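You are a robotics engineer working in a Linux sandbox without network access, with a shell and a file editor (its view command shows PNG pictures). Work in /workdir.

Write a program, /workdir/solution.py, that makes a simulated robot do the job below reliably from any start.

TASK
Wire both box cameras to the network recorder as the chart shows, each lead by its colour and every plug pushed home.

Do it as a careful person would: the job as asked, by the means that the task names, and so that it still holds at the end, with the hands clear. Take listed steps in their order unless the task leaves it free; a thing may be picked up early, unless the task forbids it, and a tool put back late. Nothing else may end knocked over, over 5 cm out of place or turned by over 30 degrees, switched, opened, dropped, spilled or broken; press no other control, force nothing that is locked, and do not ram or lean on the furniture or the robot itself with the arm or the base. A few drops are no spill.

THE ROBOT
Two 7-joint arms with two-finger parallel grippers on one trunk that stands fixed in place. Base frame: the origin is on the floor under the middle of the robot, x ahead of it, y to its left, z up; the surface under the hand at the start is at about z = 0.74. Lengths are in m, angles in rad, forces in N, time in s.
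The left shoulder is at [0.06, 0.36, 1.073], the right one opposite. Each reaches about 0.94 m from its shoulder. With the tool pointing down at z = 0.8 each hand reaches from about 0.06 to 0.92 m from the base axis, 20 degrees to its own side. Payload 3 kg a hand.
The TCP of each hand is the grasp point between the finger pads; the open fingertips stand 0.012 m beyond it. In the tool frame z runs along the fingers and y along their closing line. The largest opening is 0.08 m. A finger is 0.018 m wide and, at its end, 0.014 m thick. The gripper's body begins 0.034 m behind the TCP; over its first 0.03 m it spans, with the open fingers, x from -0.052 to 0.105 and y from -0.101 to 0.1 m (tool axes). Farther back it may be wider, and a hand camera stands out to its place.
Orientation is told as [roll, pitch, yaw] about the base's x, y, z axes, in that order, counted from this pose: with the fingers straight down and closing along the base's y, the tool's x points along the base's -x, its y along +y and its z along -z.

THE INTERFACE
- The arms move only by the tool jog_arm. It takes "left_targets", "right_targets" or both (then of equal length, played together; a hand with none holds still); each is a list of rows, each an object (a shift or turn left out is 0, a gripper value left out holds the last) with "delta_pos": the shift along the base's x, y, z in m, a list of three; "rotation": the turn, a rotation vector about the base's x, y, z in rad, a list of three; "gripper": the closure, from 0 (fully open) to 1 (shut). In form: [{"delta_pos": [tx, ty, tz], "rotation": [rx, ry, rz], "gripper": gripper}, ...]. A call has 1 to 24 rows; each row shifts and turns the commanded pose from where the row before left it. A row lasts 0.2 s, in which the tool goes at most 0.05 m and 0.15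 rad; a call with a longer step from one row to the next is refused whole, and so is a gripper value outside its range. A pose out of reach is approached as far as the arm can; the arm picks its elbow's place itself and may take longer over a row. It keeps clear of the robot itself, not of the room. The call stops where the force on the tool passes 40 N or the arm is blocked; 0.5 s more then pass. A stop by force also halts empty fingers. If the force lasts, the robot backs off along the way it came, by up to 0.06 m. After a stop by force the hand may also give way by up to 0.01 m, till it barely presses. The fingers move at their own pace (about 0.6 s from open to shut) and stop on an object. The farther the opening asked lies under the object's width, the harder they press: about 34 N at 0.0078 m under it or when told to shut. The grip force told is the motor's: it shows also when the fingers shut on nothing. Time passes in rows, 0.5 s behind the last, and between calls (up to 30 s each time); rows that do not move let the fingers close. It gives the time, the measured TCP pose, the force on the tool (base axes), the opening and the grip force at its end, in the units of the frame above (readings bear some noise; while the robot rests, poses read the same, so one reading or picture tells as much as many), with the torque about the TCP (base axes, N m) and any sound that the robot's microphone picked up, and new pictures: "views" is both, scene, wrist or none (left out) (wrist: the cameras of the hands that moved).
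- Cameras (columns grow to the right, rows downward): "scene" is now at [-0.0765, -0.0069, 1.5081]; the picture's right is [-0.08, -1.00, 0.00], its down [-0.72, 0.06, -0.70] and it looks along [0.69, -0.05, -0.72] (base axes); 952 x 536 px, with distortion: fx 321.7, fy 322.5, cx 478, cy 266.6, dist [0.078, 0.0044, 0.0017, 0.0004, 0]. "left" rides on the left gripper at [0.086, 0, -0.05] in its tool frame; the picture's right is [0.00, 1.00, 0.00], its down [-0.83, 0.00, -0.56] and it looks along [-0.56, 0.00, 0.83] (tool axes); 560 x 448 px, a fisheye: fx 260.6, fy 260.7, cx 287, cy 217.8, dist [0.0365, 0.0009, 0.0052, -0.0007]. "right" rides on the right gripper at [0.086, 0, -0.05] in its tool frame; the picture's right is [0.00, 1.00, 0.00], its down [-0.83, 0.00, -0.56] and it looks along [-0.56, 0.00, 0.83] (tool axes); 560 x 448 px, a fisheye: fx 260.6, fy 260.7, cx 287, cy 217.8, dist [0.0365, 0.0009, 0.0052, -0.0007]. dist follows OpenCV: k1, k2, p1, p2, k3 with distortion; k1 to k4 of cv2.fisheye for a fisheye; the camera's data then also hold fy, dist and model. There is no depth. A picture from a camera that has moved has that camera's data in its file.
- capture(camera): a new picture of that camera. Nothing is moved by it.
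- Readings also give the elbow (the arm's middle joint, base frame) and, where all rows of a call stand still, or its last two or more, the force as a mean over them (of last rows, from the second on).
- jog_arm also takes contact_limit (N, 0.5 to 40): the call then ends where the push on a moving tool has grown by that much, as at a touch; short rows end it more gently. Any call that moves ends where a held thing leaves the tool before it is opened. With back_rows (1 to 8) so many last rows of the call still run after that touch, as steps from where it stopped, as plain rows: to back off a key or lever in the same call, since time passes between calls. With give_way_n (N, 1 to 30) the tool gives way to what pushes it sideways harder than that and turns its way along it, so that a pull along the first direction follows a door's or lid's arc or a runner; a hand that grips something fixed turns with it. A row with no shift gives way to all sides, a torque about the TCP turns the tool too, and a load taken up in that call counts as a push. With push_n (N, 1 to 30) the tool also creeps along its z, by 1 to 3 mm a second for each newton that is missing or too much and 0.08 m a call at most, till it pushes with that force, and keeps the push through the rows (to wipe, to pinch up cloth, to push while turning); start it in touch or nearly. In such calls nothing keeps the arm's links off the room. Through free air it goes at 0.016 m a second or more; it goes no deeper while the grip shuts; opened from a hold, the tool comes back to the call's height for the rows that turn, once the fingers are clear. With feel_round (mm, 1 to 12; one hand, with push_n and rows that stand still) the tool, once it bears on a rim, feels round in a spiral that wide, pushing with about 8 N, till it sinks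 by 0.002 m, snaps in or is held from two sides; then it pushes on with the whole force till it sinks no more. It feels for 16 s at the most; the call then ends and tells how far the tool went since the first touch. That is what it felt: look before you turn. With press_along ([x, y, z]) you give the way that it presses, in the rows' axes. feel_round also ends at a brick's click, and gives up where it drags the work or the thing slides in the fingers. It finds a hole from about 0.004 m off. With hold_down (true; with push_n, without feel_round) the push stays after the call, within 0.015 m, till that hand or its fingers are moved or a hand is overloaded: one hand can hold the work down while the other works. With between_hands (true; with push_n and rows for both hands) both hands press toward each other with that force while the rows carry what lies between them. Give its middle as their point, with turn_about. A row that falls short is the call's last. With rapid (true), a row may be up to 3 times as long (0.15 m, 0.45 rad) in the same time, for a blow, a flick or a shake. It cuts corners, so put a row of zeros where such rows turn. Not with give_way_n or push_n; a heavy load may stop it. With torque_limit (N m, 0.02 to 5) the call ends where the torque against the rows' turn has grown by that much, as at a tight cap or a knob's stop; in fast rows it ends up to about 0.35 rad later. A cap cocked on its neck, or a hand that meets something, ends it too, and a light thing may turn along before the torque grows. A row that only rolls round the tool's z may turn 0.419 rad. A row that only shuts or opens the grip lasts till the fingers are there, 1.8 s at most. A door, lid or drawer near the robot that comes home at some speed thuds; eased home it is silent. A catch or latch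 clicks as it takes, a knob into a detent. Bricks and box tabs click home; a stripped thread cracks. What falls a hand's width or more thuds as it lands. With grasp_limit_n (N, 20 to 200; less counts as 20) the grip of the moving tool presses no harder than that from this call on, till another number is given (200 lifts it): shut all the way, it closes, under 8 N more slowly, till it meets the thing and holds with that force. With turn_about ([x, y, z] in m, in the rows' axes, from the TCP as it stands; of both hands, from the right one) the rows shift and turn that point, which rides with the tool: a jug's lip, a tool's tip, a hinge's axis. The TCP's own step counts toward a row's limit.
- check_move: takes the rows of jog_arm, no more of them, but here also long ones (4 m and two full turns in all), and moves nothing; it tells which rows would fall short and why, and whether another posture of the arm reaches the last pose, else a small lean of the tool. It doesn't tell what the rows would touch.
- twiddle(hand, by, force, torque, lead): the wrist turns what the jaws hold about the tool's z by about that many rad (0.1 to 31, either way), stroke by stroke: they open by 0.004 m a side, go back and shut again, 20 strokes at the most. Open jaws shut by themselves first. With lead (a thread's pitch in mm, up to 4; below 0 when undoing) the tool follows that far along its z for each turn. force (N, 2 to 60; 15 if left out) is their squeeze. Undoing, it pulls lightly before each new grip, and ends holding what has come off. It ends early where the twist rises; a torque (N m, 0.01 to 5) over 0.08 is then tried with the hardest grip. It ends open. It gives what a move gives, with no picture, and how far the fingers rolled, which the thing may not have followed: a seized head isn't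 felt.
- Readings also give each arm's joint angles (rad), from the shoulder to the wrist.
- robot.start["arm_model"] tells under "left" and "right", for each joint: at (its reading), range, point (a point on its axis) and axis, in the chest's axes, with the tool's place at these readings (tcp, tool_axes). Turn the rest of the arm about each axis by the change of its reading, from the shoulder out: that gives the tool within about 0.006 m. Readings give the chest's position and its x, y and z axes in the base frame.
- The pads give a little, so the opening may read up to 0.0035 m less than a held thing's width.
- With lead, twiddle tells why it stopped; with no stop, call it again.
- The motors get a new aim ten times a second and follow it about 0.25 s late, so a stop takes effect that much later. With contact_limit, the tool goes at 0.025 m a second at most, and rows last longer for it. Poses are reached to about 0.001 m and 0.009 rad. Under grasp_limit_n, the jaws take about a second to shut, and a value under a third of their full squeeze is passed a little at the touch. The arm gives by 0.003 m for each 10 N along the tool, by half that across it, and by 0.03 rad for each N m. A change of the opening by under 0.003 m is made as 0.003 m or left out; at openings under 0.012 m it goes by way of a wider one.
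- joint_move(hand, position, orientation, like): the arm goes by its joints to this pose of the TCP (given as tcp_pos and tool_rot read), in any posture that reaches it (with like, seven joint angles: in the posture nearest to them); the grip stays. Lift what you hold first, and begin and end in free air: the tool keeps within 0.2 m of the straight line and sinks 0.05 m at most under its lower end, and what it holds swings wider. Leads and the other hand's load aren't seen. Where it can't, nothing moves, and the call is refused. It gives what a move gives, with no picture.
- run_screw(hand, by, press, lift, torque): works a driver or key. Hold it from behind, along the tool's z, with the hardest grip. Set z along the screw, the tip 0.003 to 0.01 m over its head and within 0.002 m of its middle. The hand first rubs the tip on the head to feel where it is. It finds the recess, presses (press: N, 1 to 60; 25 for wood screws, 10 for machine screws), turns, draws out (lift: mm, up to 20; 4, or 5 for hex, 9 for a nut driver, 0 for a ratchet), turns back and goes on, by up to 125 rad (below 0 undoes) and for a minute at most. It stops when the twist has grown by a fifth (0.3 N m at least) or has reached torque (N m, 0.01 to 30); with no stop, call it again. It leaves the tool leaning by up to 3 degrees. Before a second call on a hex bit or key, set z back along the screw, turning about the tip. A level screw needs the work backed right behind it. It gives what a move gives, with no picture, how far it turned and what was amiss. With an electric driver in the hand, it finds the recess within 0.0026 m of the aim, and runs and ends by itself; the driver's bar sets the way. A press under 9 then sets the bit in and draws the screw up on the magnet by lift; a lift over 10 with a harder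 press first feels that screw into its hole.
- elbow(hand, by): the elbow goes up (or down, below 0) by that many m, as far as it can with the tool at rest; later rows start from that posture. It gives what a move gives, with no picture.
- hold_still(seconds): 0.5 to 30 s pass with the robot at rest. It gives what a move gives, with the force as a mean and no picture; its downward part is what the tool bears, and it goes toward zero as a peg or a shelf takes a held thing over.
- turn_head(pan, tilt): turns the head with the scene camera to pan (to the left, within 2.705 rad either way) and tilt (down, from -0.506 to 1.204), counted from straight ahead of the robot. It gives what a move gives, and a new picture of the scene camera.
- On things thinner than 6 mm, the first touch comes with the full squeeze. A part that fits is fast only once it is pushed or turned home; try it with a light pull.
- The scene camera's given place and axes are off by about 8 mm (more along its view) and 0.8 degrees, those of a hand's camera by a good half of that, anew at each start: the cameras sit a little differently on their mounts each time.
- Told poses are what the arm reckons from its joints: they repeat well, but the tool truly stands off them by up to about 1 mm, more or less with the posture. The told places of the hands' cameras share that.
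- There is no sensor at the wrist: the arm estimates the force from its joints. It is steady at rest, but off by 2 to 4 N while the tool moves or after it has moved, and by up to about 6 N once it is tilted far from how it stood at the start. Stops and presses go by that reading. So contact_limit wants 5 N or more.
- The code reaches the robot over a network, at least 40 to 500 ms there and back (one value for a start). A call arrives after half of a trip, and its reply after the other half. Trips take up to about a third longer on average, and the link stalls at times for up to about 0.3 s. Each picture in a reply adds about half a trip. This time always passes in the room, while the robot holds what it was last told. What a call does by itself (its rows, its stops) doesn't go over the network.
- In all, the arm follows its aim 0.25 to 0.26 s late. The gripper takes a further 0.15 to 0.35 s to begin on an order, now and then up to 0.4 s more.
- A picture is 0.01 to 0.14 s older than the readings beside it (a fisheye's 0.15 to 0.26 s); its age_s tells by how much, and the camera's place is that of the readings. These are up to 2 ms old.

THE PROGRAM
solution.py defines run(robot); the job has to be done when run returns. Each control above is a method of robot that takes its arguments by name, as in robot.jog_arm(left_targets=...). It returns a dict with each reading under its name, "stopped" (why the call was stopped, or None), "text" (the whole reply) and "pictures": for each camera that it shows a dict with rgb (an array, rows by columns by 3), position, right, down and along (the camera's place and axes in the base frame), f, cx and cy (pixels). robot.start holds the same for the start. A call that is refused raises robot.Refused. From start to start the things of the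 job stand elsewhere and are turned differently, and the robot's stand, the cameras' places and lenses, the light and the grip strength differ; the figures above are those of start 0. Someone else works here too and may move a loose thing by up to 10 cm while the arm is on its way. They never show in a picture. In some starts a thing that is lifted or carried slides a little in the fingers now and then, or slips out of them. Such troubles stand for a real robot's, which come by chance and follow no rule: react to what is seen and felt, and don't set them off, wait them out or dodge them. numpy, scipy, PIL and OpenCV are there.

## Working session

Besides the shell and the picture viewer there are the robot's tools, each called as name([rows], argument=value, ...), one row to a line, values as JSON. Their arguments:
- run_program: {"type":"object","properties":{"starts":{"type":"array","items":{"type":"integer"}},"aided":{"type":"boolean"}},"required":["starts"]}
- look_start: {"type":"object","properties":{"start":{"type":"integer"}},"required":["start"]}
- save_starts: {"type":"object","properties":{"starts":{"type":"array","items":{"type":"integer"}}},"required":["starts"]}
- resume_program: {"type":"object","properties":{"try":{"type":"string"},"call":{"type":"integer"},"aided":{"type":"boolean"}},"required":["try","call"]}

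Start 0 reads:
time: 0.0
left_tcp_pos: [0.6087, 0.3419, 1.0997]
left_tool_rot: [0.0, 0.001, 0.0]
left_contact_force: [0.0, 0.0, 0.0]
left_moment: [0.0, 0.0, 0.0]
left_width: 0.0799
left_grasp_force: 0.0
left_joint angles: [0.035, -0.016, -0.002, 2.012, 0.0, 1.145, 0.033]
left_elbow: [0.1368, 0.3569, 1.3901]
right_tcp_pos: [0.5649, -0.262, 1.0743]
right_tool_rot: [0.0, 0.002, 0.002]
right_contact_force: [0.0, 0.0, 0.0]
right_moment: [0.0, 0.0, 0.0]
right_width: 0.0799
right_grasp_force: 0.0
right_joint angles: [0.106, -0.099, 0.082, 2.176, 0.01, 1.065, 0.183]
right_elbow: [0.1088, -0.348, 1.3959]
chest position: [0.0001, 0.0, 1.073]
chest axes: [[1.0, 0.0004, 0.0], [-0.0004, 1.0, 0.0], [0.0, 0.0, 1.0]]
head pan, tilt: [-0.079, 0.803]
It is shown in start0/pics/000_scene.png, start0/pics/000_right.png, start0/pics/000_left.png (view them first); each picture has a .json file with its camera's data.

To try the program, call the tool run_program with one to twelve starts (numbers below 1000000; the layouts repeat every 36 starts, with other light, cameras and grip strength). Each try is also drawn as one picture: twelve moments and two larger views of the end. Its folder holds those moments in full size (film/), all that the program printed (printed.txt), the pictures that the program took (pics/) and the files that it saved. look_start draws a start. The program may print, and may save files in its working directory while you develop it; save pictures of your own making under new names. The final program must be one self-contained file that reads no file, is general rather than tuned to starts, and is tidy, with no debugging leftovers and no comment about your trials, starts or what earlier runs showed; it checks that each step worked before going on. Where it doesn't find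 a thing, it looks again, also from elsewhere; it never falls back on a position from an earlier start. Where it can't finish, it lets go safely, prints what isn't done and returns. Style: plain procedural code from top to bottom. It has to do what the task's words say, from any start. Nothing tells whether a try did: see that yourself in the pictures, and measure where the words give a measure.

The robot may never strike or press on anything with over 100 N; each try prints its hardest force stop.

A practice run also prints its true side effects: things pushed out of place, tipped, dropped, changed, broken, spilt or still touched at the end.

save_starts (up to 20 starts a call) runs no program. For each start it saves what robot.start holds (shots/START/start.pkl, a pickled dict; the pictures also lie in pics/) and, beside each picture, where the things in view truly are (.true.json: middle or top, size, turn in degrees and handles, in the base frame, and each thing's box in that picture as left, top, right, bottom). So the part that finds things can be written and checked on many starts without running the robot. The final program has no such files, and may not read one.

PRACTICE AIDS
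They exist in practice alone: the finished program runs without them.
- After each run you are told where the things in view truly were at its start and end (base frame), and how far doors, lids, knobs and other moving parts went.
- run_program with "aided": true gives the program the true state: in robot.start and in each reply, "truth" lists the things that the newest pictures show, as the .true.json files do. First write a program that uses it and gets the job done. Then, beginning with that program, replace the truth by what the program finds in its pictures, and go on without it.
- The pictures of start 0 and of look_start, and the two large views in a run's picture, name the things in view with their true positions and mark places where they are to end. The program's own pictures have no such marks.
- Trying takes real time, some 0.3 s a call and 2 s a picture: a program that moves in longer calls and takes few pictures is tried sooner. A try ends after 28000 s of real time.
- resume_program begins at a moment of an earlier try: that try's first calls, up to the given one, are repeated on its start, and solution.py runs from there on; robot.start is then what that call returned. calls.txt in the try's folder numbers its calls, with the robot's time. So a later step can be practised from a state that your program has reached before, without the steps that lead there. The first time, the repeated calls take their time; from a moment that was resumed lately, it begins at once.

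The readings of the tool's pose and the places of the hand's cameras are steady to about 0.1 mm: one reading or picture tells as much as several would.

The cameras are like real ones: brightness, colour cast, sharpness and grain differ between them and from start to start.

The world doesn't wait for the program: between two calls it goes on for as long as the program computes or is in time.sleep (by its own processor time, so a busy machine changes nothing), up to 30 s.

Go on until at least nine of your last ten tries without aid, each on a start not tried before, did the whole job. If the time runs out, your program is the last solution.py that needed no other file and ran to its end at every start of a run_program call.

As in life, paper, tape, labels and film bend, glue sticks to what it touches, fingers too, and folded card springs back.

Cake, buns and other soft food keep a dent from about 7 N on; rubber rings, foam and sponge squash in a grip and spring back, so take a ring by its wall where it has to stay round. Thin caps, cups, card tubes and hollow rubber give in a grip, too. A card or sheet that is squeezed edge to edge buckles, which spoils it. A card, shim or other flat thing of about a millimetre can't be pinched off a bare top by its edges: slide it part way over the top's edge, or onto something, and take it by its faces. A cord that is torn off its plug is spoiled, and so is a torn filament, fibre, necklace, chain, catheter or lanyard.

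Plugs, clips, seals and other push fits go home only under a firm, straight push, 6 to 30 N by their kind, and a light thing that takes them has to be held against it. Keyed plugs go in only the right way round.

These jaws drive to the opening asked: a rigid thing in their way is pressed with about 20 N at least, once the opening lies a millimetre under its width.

```bash
cd /workdir; ls -laR . | head -50; for f in start0/pics/*.json; do echo $f; cat $f; echo; done; nproc; free -g; python3 -c "import cv2, numpy, scipy; print(cv2.__version__, numpy.__version__, scipy.__version__)"
```

```text
.:
total 16
drwxr-xr-x  4 agent agent 4096 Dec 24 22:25 .
drwxr-xr-x 22 root  root  4096 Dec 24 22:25 ..
drwxr-xr-x  2 agent agent 4096 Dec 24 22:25 pics
drwxr-xr-x  3 agent agent 4096 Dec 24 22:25 start0

./pics:
total 8
drwxr-xr-x 2 agent agent 4096 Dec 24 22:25 .
drwxr-xr-x 4 agent agent 4096 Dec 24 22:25 ..

./start0:
total 12
drwxr-xr-x 3 agent agent 4096 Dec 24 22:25 .
drwxr-xr-x 4 agent agent 4096 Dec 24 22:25 ..
drwxr-xr-x 2 agent agent 4096 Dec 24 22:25 pics

./start0/pics:
total 1564
drwxr-xr-x 2 agent agent   4096 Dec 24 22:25 .
drwxr-xr-x 3 agent agent   4096 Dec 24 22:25 ..
-rw-r--r-- 1 agent agent    272 Jan  1  1970 000_left.json
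-rw-r--r-- 1 agent agent 397420 Jan  1  1970 000_left.png
-rw-r--r-- 1 agent agent    272 Jan  1  1970 000_right.json
-rw-r--r-- 1 agent agent 417243 Jan  1  1970 000_right.png
-rw-r--r-- 1 agent agent    275 Jan  1  1970 000_scene.json
-rw-r--r-- 1 agent agent 761025 Jan  1  1970 000_scene.png
start0/pics/000_left.json
{"position": [0.5224, 0.3423, 1.1495], "right": [0.0016, 1.0, 0.0007], "down": [0.8275, -0.0018, 0.5614], "along": [0.5614, -0.0004, -0.8275], "f": 260.6, "cx": 287.0, "cy": 217.8, "fy": 260.7, "dist": [0.0365, 0.0009, 0.0052, -0.0007], "model": "fisheye", "age_s": 0.204}
start0/pics/000_right.json
{"position": [0.4788, -0.2631, 1.1247], "right": [-0.0006, 1.0, 0.0003], "down": [0.8274, 0.0004, 0.5615], "along": [0.5615, 0.0005, -0.8274], "f": 260.6, "cx": 287.0, "cy": 217.8, "fy": 260.7, "dist": [0.0365, 0.0009, 0.0052, -0.0007], "model": "fisheye", "age_s": 0.223}
start0/pics/000_scene.json
{"position": [-0.0765, -0.0069, 1.5081], "right": [-0.0786, -0.9969, 0.0], "down": [-0.7166, 0.0565, -0.6952], "along": [0.693, -0.0546, -0.7188], "f": 321.7, "cx": 478.0, "cy": 266.6, "fy": 322.5, "dist": [0.078, 0.0044, 0.0017, 0.0004, 0], "model": "radial", "age_s": 0.08}
2
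               total        used        free      shared  buff/cache   available
Mem:               3           0           3           0           0           3
Swap:              0           0           0
4.12.0 2.3.5 1.16.1
```

View /workdir/start0/pics/000_scene.png

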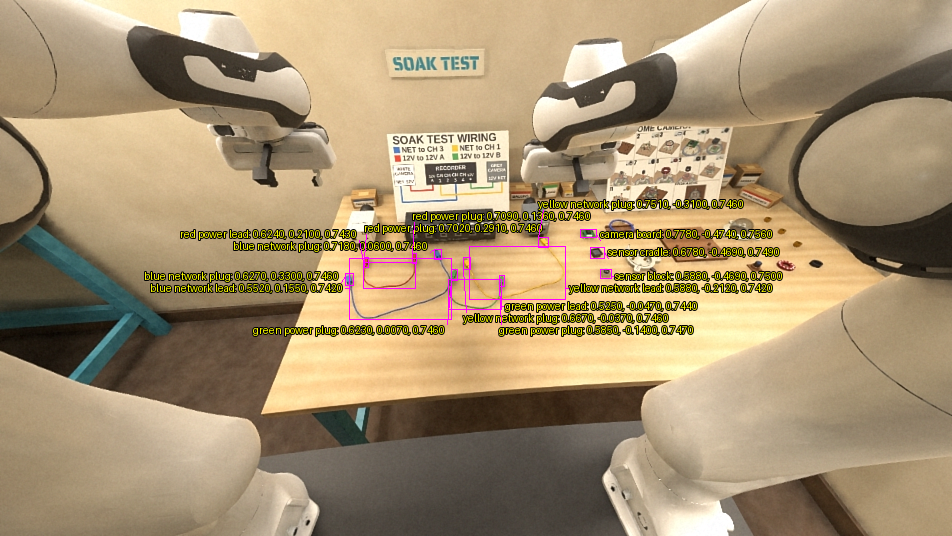

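View /workdir/start0/pics/000_right.png

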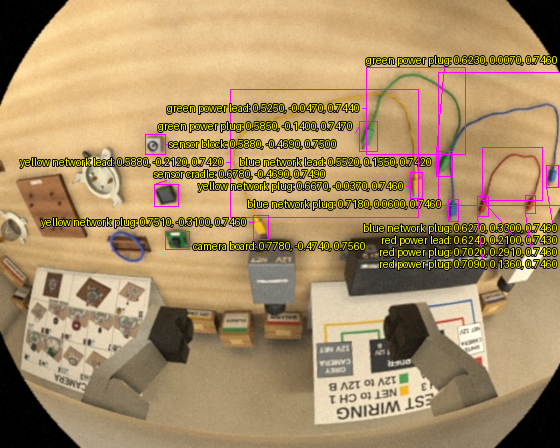

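View /workdir/start0/pics/000_left.png

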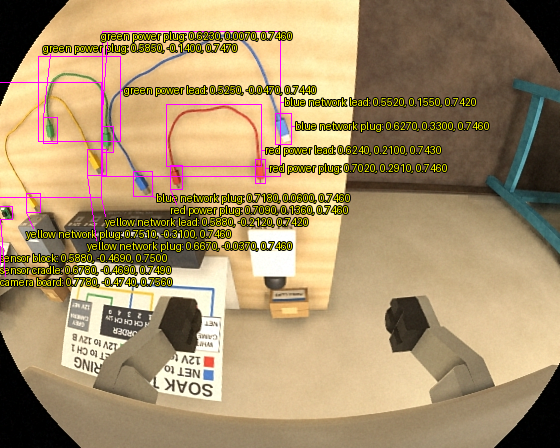

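save_starts(starts=[0,1,2,3,4,5,6,7,8,9,10,11,12,13,14,15,16,17,18,19])

```text
shots/0: start.pkl, pics/000_scene.true.json, pics/000_right.true.json, pics/000_left.true.json
shots/1: start.pkl, pics/000_scene.true.json, pics/000_right.true.json, pics/000_left.true.json
shots/2: start.pkl, pics/000_scene.true.json, pics/000_right.true.json, pics/000_left.true.json
shots/3: start.pkl, pics/000_scene.true.json, pics/000_right.true.json, pics/000_left.true.json
shots/4: start.pkl, pics/000_scene.true.json, pics/000_right.true.json, pics/000_left.true.json
shots/5: start.pkl, pics/000_scene.true.json, pics/000_right.true.json, pics/000_left.true.json
shots/6: start.pkl, pics/000_scene.true.json, pics/000_right.true.json, pics/000_left.true.json
shots/7: start.pkl, pics/000_scene.true.json, pics/000_right.true.json, pics/000_left.true.json
shots/8: start.pkl, pics/000_scene.true.json, pics/000_right.true.json, pics/000_left.true.json
shots/9: start.pkl, pics/000_scene.true.json, pics/000_right.true.json, pics/000_left.true.json
shots/10: start.pkl, pics/000_scene.true.json, pics/000_right.true.json, pics/000_left.true.json
shots/11: start.pkl, pics/000_scene.true.json, pics/000_right.true.json, pics/000_left.true.json
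shots/12: start.pkl, pics/000_scene.true.json, pics/000_right.true.json, pics/000_left.true.json
shots/13: start.pkl, pics/000_scene.true.json, pics/000_right.true.json, pics/000_left.true.json
shots/14: start.pkl, pics/000_scene.true.json, pics/000_right.true.json, pics/000_left.true.json
shots/15: start.pkl, pics/000_scene.true.json, pics/000_right.true.json, pics/000_left.true.json
shots/16: start.pkl, pics/000_scene.true.json, pics/000_right.true.json, pics/000_left.true.json
shots/17: start.pkl, pics/000_scene.true.json, pics/000_right.true.json, pics/000_left.true.json
shots/18: start.pkl, pics/000_scene.true.json, pics/000_right.true.json, pics/000_left.true.json
shots/19: start.pkl, pics/000_scene.true.json, pics/000_right.true.json, pics/000_left.true.json
```

save_starts(starts=[20,21,22,23,24,25,26,27,28,29,30,31,32,33,34,35])

```text
shots/20: start.pkl, pics/000_scene.true.json, pics/000_right.true.json, pics/000_left.true.json
shots/21: start.pkl, pics/000_scene.true.json, pics/000_right.true.json, pics/000_left.true.json
shots/22: start.pkl, pics/000_scene.true.json, pics/000_right.true.json, pics/000_left.true.json
shots/23: start.pkl, pics/000_scene.true.json, pics/000_right.true.json, pics/000_left.true.json
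shots/24: start.pkl, pics/000_scene.true.json, pics/000_right.true.json, pics/000_left.true.json
shots/25: start.pkl, pics/000_scene.true.json, pics/000_right.true.json, pics/000_left.true.json
shots/26: start.pkl, pics/000_scene.true.json, pics/000_right.true.json, pics/000_left.true.json
shots/27: start.pkl, pics/000_scene.true.json, pics/000_right.true.json, pics/000_left.true.json
shots/28: start.pkl, pics/000_scene.true.json, pics/000_right.true.json, pics/000_left.true.json
shots/29: start.pkl, pics/000_scene.true.json, pics/000_right.true.json, pics/000_left.true.json
shots/30: start.pkl, pics/000_scene.true.json, pics/000_right.true.json, pics/000_left.true.json
shots/31: start.pkl, pics/000_scene.true.json, pics/000_right.true.json, pics/000_left.true.json
shots/32: start.pkl, pics/000_scene.true.json, pics/000_right.true.json, pics/000_left.true.json
shots/33: start.pkl, pics/000_scene.true.json, pics/000_right.true.json, pics/000_left.true.json
shots/34: start.pkl, pics/000_scene.true.json, pics/000_right.true.json, pics/000_left.true.json
shots/35: start.pkl, pics/000_scene.true.json, pics/000_right.true.json, pics/000_left.true.json
```

```bash
cd /workdir; ls -R shots/0; cat shots/0/pics/000_scene.true.json; echo; python3 -c "
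import pickle
d=pickle.load(open('shots/0/start.pkl','rb'))
for k,v in d.items():
    if k=='pictures':
        for c,p in v.items():
            print(c,{a:(b if a!='rgb' else b.shape) for a,b in p.items()})
    else: print(k,repr(v))
"; pip list 2>/dev/null; which gcc g++ cc
```

```text
shots/0:
pics
start.pkl

shots/0/pics:
000_left.json
000_left.png
000_left.true.json
000_right.json
000_right.png
000_right.true.json
000_scene.json
000_scene.png
000_scene.true.json
{"time_s": 0.0, "things": [{"name": "blue network lead", "centre": [0.552, 0.155, 0.742], "corners": [[0.484, 0.264, 0.742], [0.566, 0.03, 0.742], [0.697, 0.053, 0.746], [0.606, 0.323, 0.746]], "top_z": 0.746, "box": [349, 258, 451, 319]}, {"name": "blue network plug", "centre": [0.627, 0.33, 0.746], "size": [0.015, 0.013, 0.049], "yaw": -71.0, "tilt": 90, "foot_top_z": [0.74, 0.753], "box": [345, 273, 353, 285]}, {"name": "blue network plug", "centre": [0.718, 0.06, 0.746], "size": [0.015, 0.013, 0.049], "yaw": -71.0, "tilt": 90, "foot_top_z": [0.74, 0.753], "box": [434, 249, 441, 259]}, {"name": "red power lead", "centre": [0.624, 0.21, 0.743], "corners": [[0.609, 0.272, 0.742], [0.607, 0.154, 0.742], [0.688, 0.135, 0.746], [0.681, 0.29, 0.746]], "top_z": 0.746, "box": [363, 262, 415, 288]}, {"name": "red power plug", "centre": [0.702, 0.291, 0.746], "size": [0.013, 0.013, 0.046], "yaw": -88.0, "tilt": 90, "foot_top_z": [0.74, 0.753], "box": [364, 257, 368, 267]}, {"name": "red power plug", "centre": [0.709, 0.136, 0.746], "size": [0.013, 0.013, 0.046], "yaw": -87.0, "tilt": 90, "foot_top_z": [0.74, 0.753], "box": [412, 253, 416, 263]}, {"name": "yellow network lead", "centre": [0.588, -0.212, 0.742], "corners": [[0.526, -0.098, 0.742], [0.598, -0.339, 0.742], [0.73, -0.317, 0.746], [0.645, -0.044, 0.746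]], "top_z": 0.746, "box": [469, 246, 565, 299]}, {"name": "yellow network plug", "centre": [0.751, -0.31, 0.746], "size": [0.015, 0.013, 0.049], "yaw": -72.0, "tilt": 90, "foot_top_z": [0.74, 0.753], "box": [538, 237, 548, 247]}, {"name": "yellow network plug", "centre": [0.667, -0.037, 0.746], "size": [0.015, 0.013, 0.049], "yaw": -74.0, "tilt": 90, "foot_top_z": [0.74, 0.753], "box": [463, 257, 470, 269]}, {"name": "green power lead", "centre": [0.525, -0.047, 0.744], "corners": [[0.491, -0.096, 0.745], [0.565, -0.135, 0.748], [0.603, 0.012, 0.746], [0.529, 0.016, 0.742]], "top_z": 0.748, "box": [448, 279, 501, 309]}, {"name": "green power plug", "centre": [0.585, -0.14, 0.747], "size": [0.013, 0.013, 0.046], "yaw": -103.0, "tilt": 87, "foot_top_z": [0.74, 0.755], "box": [499, 275, 504, 286]}, {"name": "green power plug", "centre": [0.623, 0.007, 0.746], "size": [0.013, 0.013, 0.046], "yaw": -104.0, "tilt": 90, "foot_top_z": [0.74, 0.753], "box": [451, 269, 457, 280]}, {"name": "sensor block", "centre": [0.588, -0.469, 0.75], "size": [0.024, 0.024, 0.02], "yaw": -98.0, "tilt": 0, "foot_top_z": [0.74, 0.76], "box": [600, 269, 611, 278]}, {"name": "sensor cradle", "centre": [0.678, -0.469, 0.749], "size": [0.03, 0.03, 0.019], "yaw": -80.0, "tilt": 0, "foot_top_z": [0.74, 0.759], "box": [590, 247, 604, 258]}, {"name": "camera board", "centre": [0.778, -0.474, 0.756], "size": [0.042, 0.042, 0.012], "yaw": -90.0, "tilt": 0, "foot_top_z": [0.75, 0.762], "box": [580, 229, 596, 237]}]}
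stopped None
text 'time: 0.0\nleft_tcp_pos: [0.6087, 0.3419, 1.0997]\nleft_tool_rot: [0.0, 0.001, 0.0]\nleft_contact_force: [0.0, 0.0, 0.0]\nleft_moment: [0.0, 0.0, 0.0]\nleft_width: 0.0799\nleft_grasp_force: 0.0\nleft_joint angles: [0.035, -0.016, -0.002, 2.012, 0.0, 1.145, 0.033]\nleft_elbow: [0.1368, 0.3569, 1.3901]\nright_tcp_pos: [0.5649, -0.262, 1.0743]\nright_tool_rot: [0.0, 0.002, 0.002]\nright_contact_force: [0.0, 0.0, 0.0]\nright_moment: [0.0, 0.0, 0.0]\nright_width: 0.0799\nright_grasp_force: 0.0\nright_joint angles: [0.106, -0.099, 0.082, 2.176, 0.01, 1.065, 0.183]\nright_elbow: [0.1088, -0.348, 1.3959]\nchest position: [0.0001, 0.0, 1.073]\nchest axes: [[1.0, 0.0004, 0.0], [-0.0004, 1.0, 0.0], [0.0, 0.0, 1.0]]\nhead pan, tilt: [-0.079, 0.803]'
time 0.0
left_tcp_pos [0.6087, 0.3419, 1.0997]
left_tool_rot [0.0, 0.001, 0.0]
left_contact_force [0.0, 0.0, 0.0]
left_moment [0.0, 0.0, 0.0]
left_width 0.0799
left_grasp_force 0.0
left_joint angles [0.035, -0.016, -0.002, 2.012, 0.0, 1.145, 0.033]
left_elbow [0.1368, 0.3569, 1.3901]
right_tcp_pos [0.5649, -0.262, 1.0743]
right_tool_rot [0.0, 0.002, 0.002]
right_contact_force [0.0, 0.0, 0.0]
right_moment [0.0, 0.0, 0.0]
right_width 0.0799
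right_grasp_force 0.0
right_joint angles [0.106, -0.099, 0.082, 2.176, 0.01, 1.065, 0.183]
right_elbow [0.1088, -0.348, 1.3959]
chest position [0.0001, 0.0, 1.073]
chest axes [[1.0, 0.0004, 0.0], [-0.0004, 1.0, 0.0], [0.0, 0.0, 1.0]]
head pan, tilt [-0.079, 0.803]
scene {'position': array([-0.0765, -0.0069,  1.5081]), 'right': array([-0.0786, -0.9969,  0.    ]), 'down': array([-0.7166,  0.0565, -0.6952]), 'along': array([ 0.693 , -0.0546, -0.7188]), 'f': 321.7, 'cx': 478.0, 'cy': 266.6, 'fy': 322.5, 'dist': array([0.078 , 0.0044, 0.0017, 0.0004, 0.    ]), 'model': 'radial', 'age_s': 0.08, 'rgb': (536, 952, 3)}
right {'position': array([ 0.4788, -0.2631,  1.1247]), 'right': array([-6.e-04,  1.e+00,  3.e-04]), 'down': array([8.274e-01, 4.000e-04, 5.615e-01]), 'along': array([ 5.615e-01,  5.000e-04, -8.274e-01]), 'f': 260.6, 'cx': 287.0, 'cy': 217.8, 'fy': 260.7, 'dist': array([ 0.0365,  0.0009,  0.0052, -0.0007]), 'model': 'fisheye', 'age_s': 0.223, 'rgb': (448, 560, 3)}
left {'position': array([0.5224, 0.3423, 1.1495]), 'right': array([1.6e-03, 1.0e+00, 7.0e-04]), 'down': array([ 0.8275, -0.0018,  0.5614]), 'along': array([ 5.614e-01, -4.000e-04, -8.275e-01]), 'f': 260.6, 'cx': 287.0, 'cy': 217.8, 'fy': 260.7, 'dist': array([ 0.0365,  0.0009,  0.0052, -0.0007]), 'model': 'fisheye', 'age_s': 0.204, 'rgb': (448, 560, 3)}
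arm_model {'left': {'at': [0.0356, -0.01553, -0.00209, 2.01254, -0.00035, 1.14581, 0.03281], 'range': [[-2.86234, 2.86234], [-1.72788, 1.72788], [-2.86234, 2.86234], [0.10472, 3.03687], [-2.86234, 2.86234], [-0.57596, 3.12414], [-3.64774, 2.07694]], 'point': [[0.06, 0.36, 0.0], [0.06, 0.36, 0.0], [0.0551, 0.3602, 0.316], [0.1376, 0.3574, 0.3172], [0.5211, 0.3446, 0.2336], [0.5211, 0.3446, 0.2336], [0.6089, 0.3417, 0.1265]], 'axis': [[0.0, 0.0, -1.0], [0.0356, 0.9994, 0.0], [0.0155, -0.0006, -0.9999], [0.0334, 0.9994, 0.0], [-0.91, 0.0305, 0.4135], [0.0336, 0.9994, 0.0003], [0.0012, -0.0004, 1.0]], 'slides': [False, False, False, False, False, False, False], 'tcp': [0.6088, 0.3417, 0.0265], 'tool_axes': [[-1.0, 0.0007, 0.0012], [0.0007, 1.0, 0.0004], [-0.0012, 0.0004, -1.0]]}, 'right': {'at': [0.10664, -0.10018, 0.08221, 2.1773, 0.0096, 1.06517, 0.18256], 'range': [[-2.86234, 2.86234], [-1.72788, 1.72788], [-2.86234, 2.86234], [0.10472, 3.03687], [-2.86234, 2.86234], [-0.57596, 3.12414], [-3.64774, 2.07694]], 'point': [[0.06, -0.36, 0.0], [0.06, -0.36, 0.0], [0.0286, -0.3634, 0.3144], [0.1092, -0.3479, 0.3226], [0.4785, -0.2785, 0.2084], [0.4785, -0.2785, 0.2084], [0.5649, -0.2624, 0.1013]], 'axis': [[0.0, 0.0, 1.0], [-0.1064, 0.9943, 0.0], [-0.0994, -0.0106, 0.995], [-0.1873, 0.9823, -0.0082], [0.8596, 0.1598, -0.4853], [-0.1827, 0.9832, 0.0003], [-0.0011, 0.0001, -1.0]], 'slides': [False, False, False, False, False, False, False], 'tcp': [0.5648, -0.2624, 0.0013], 'tool_axes': [[-1.0, -0.0012, 0.0011], [-0.0012, 1.0, 0.0001], [-0.0011, 0.0001, -1.0]]}}which: no gcc in (/usr/local/sbin:/usr/local/bin:/usr/sbin:/usr/bin:/sbin:/bin)
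which: no g++ in (/usr/local/sbin:/usr/local/bin:/usr/sbin:/usr/bin:/sbin:/bin)
which: no cc in (/usr/local/sbin:/usr/local/bin:/usr/sbin:/usr/bin:/sbin:/bin)
```

View /workdir/shots/0/pics/000_scene.png

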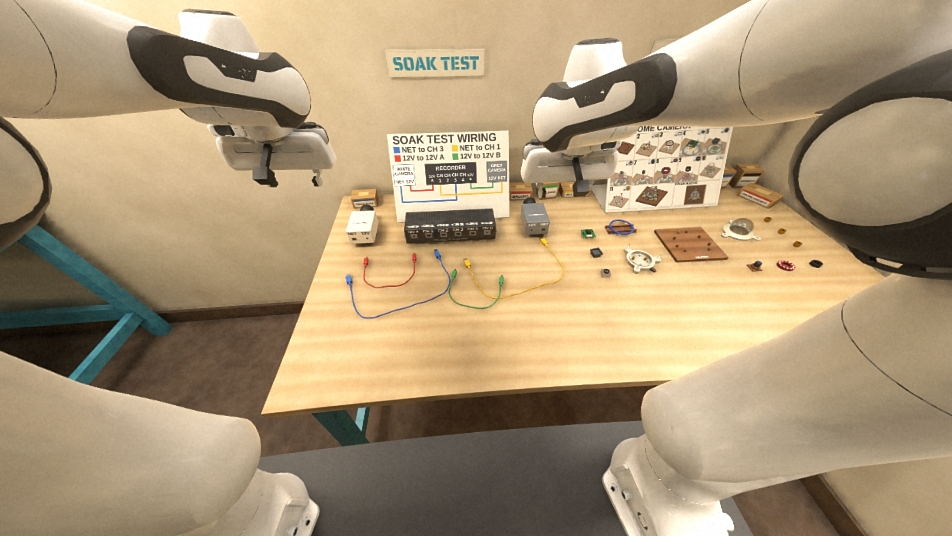

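```bash
cd /workdir; mkdir -p dev; cat > dev/mont.py <<'E'
import cv2, numpy as np, pickle, sys
def load(i): return pickle.load(open(f'/workdir/shots/{i}/start.pkl','rb'))
for k in range(3):
    tiles=[]
    for i in range(12*k,12*k+12):
        im=load(i)['pictures']['scene']['rgb'][90:390,240:760,::-1].copy()
        cv2.putText(im,str(i),(5,20),0,0.7,(0,0,255),2)
        tiles.append(im)
    cv2.imwrite(f'/workdir/dev/m{k}.png',np.vstack([np.hstack(tiles[r*3:r*3+3]) for r in range(4)]))
E
python3 dev/mont.py
```

```text
(no output)
```

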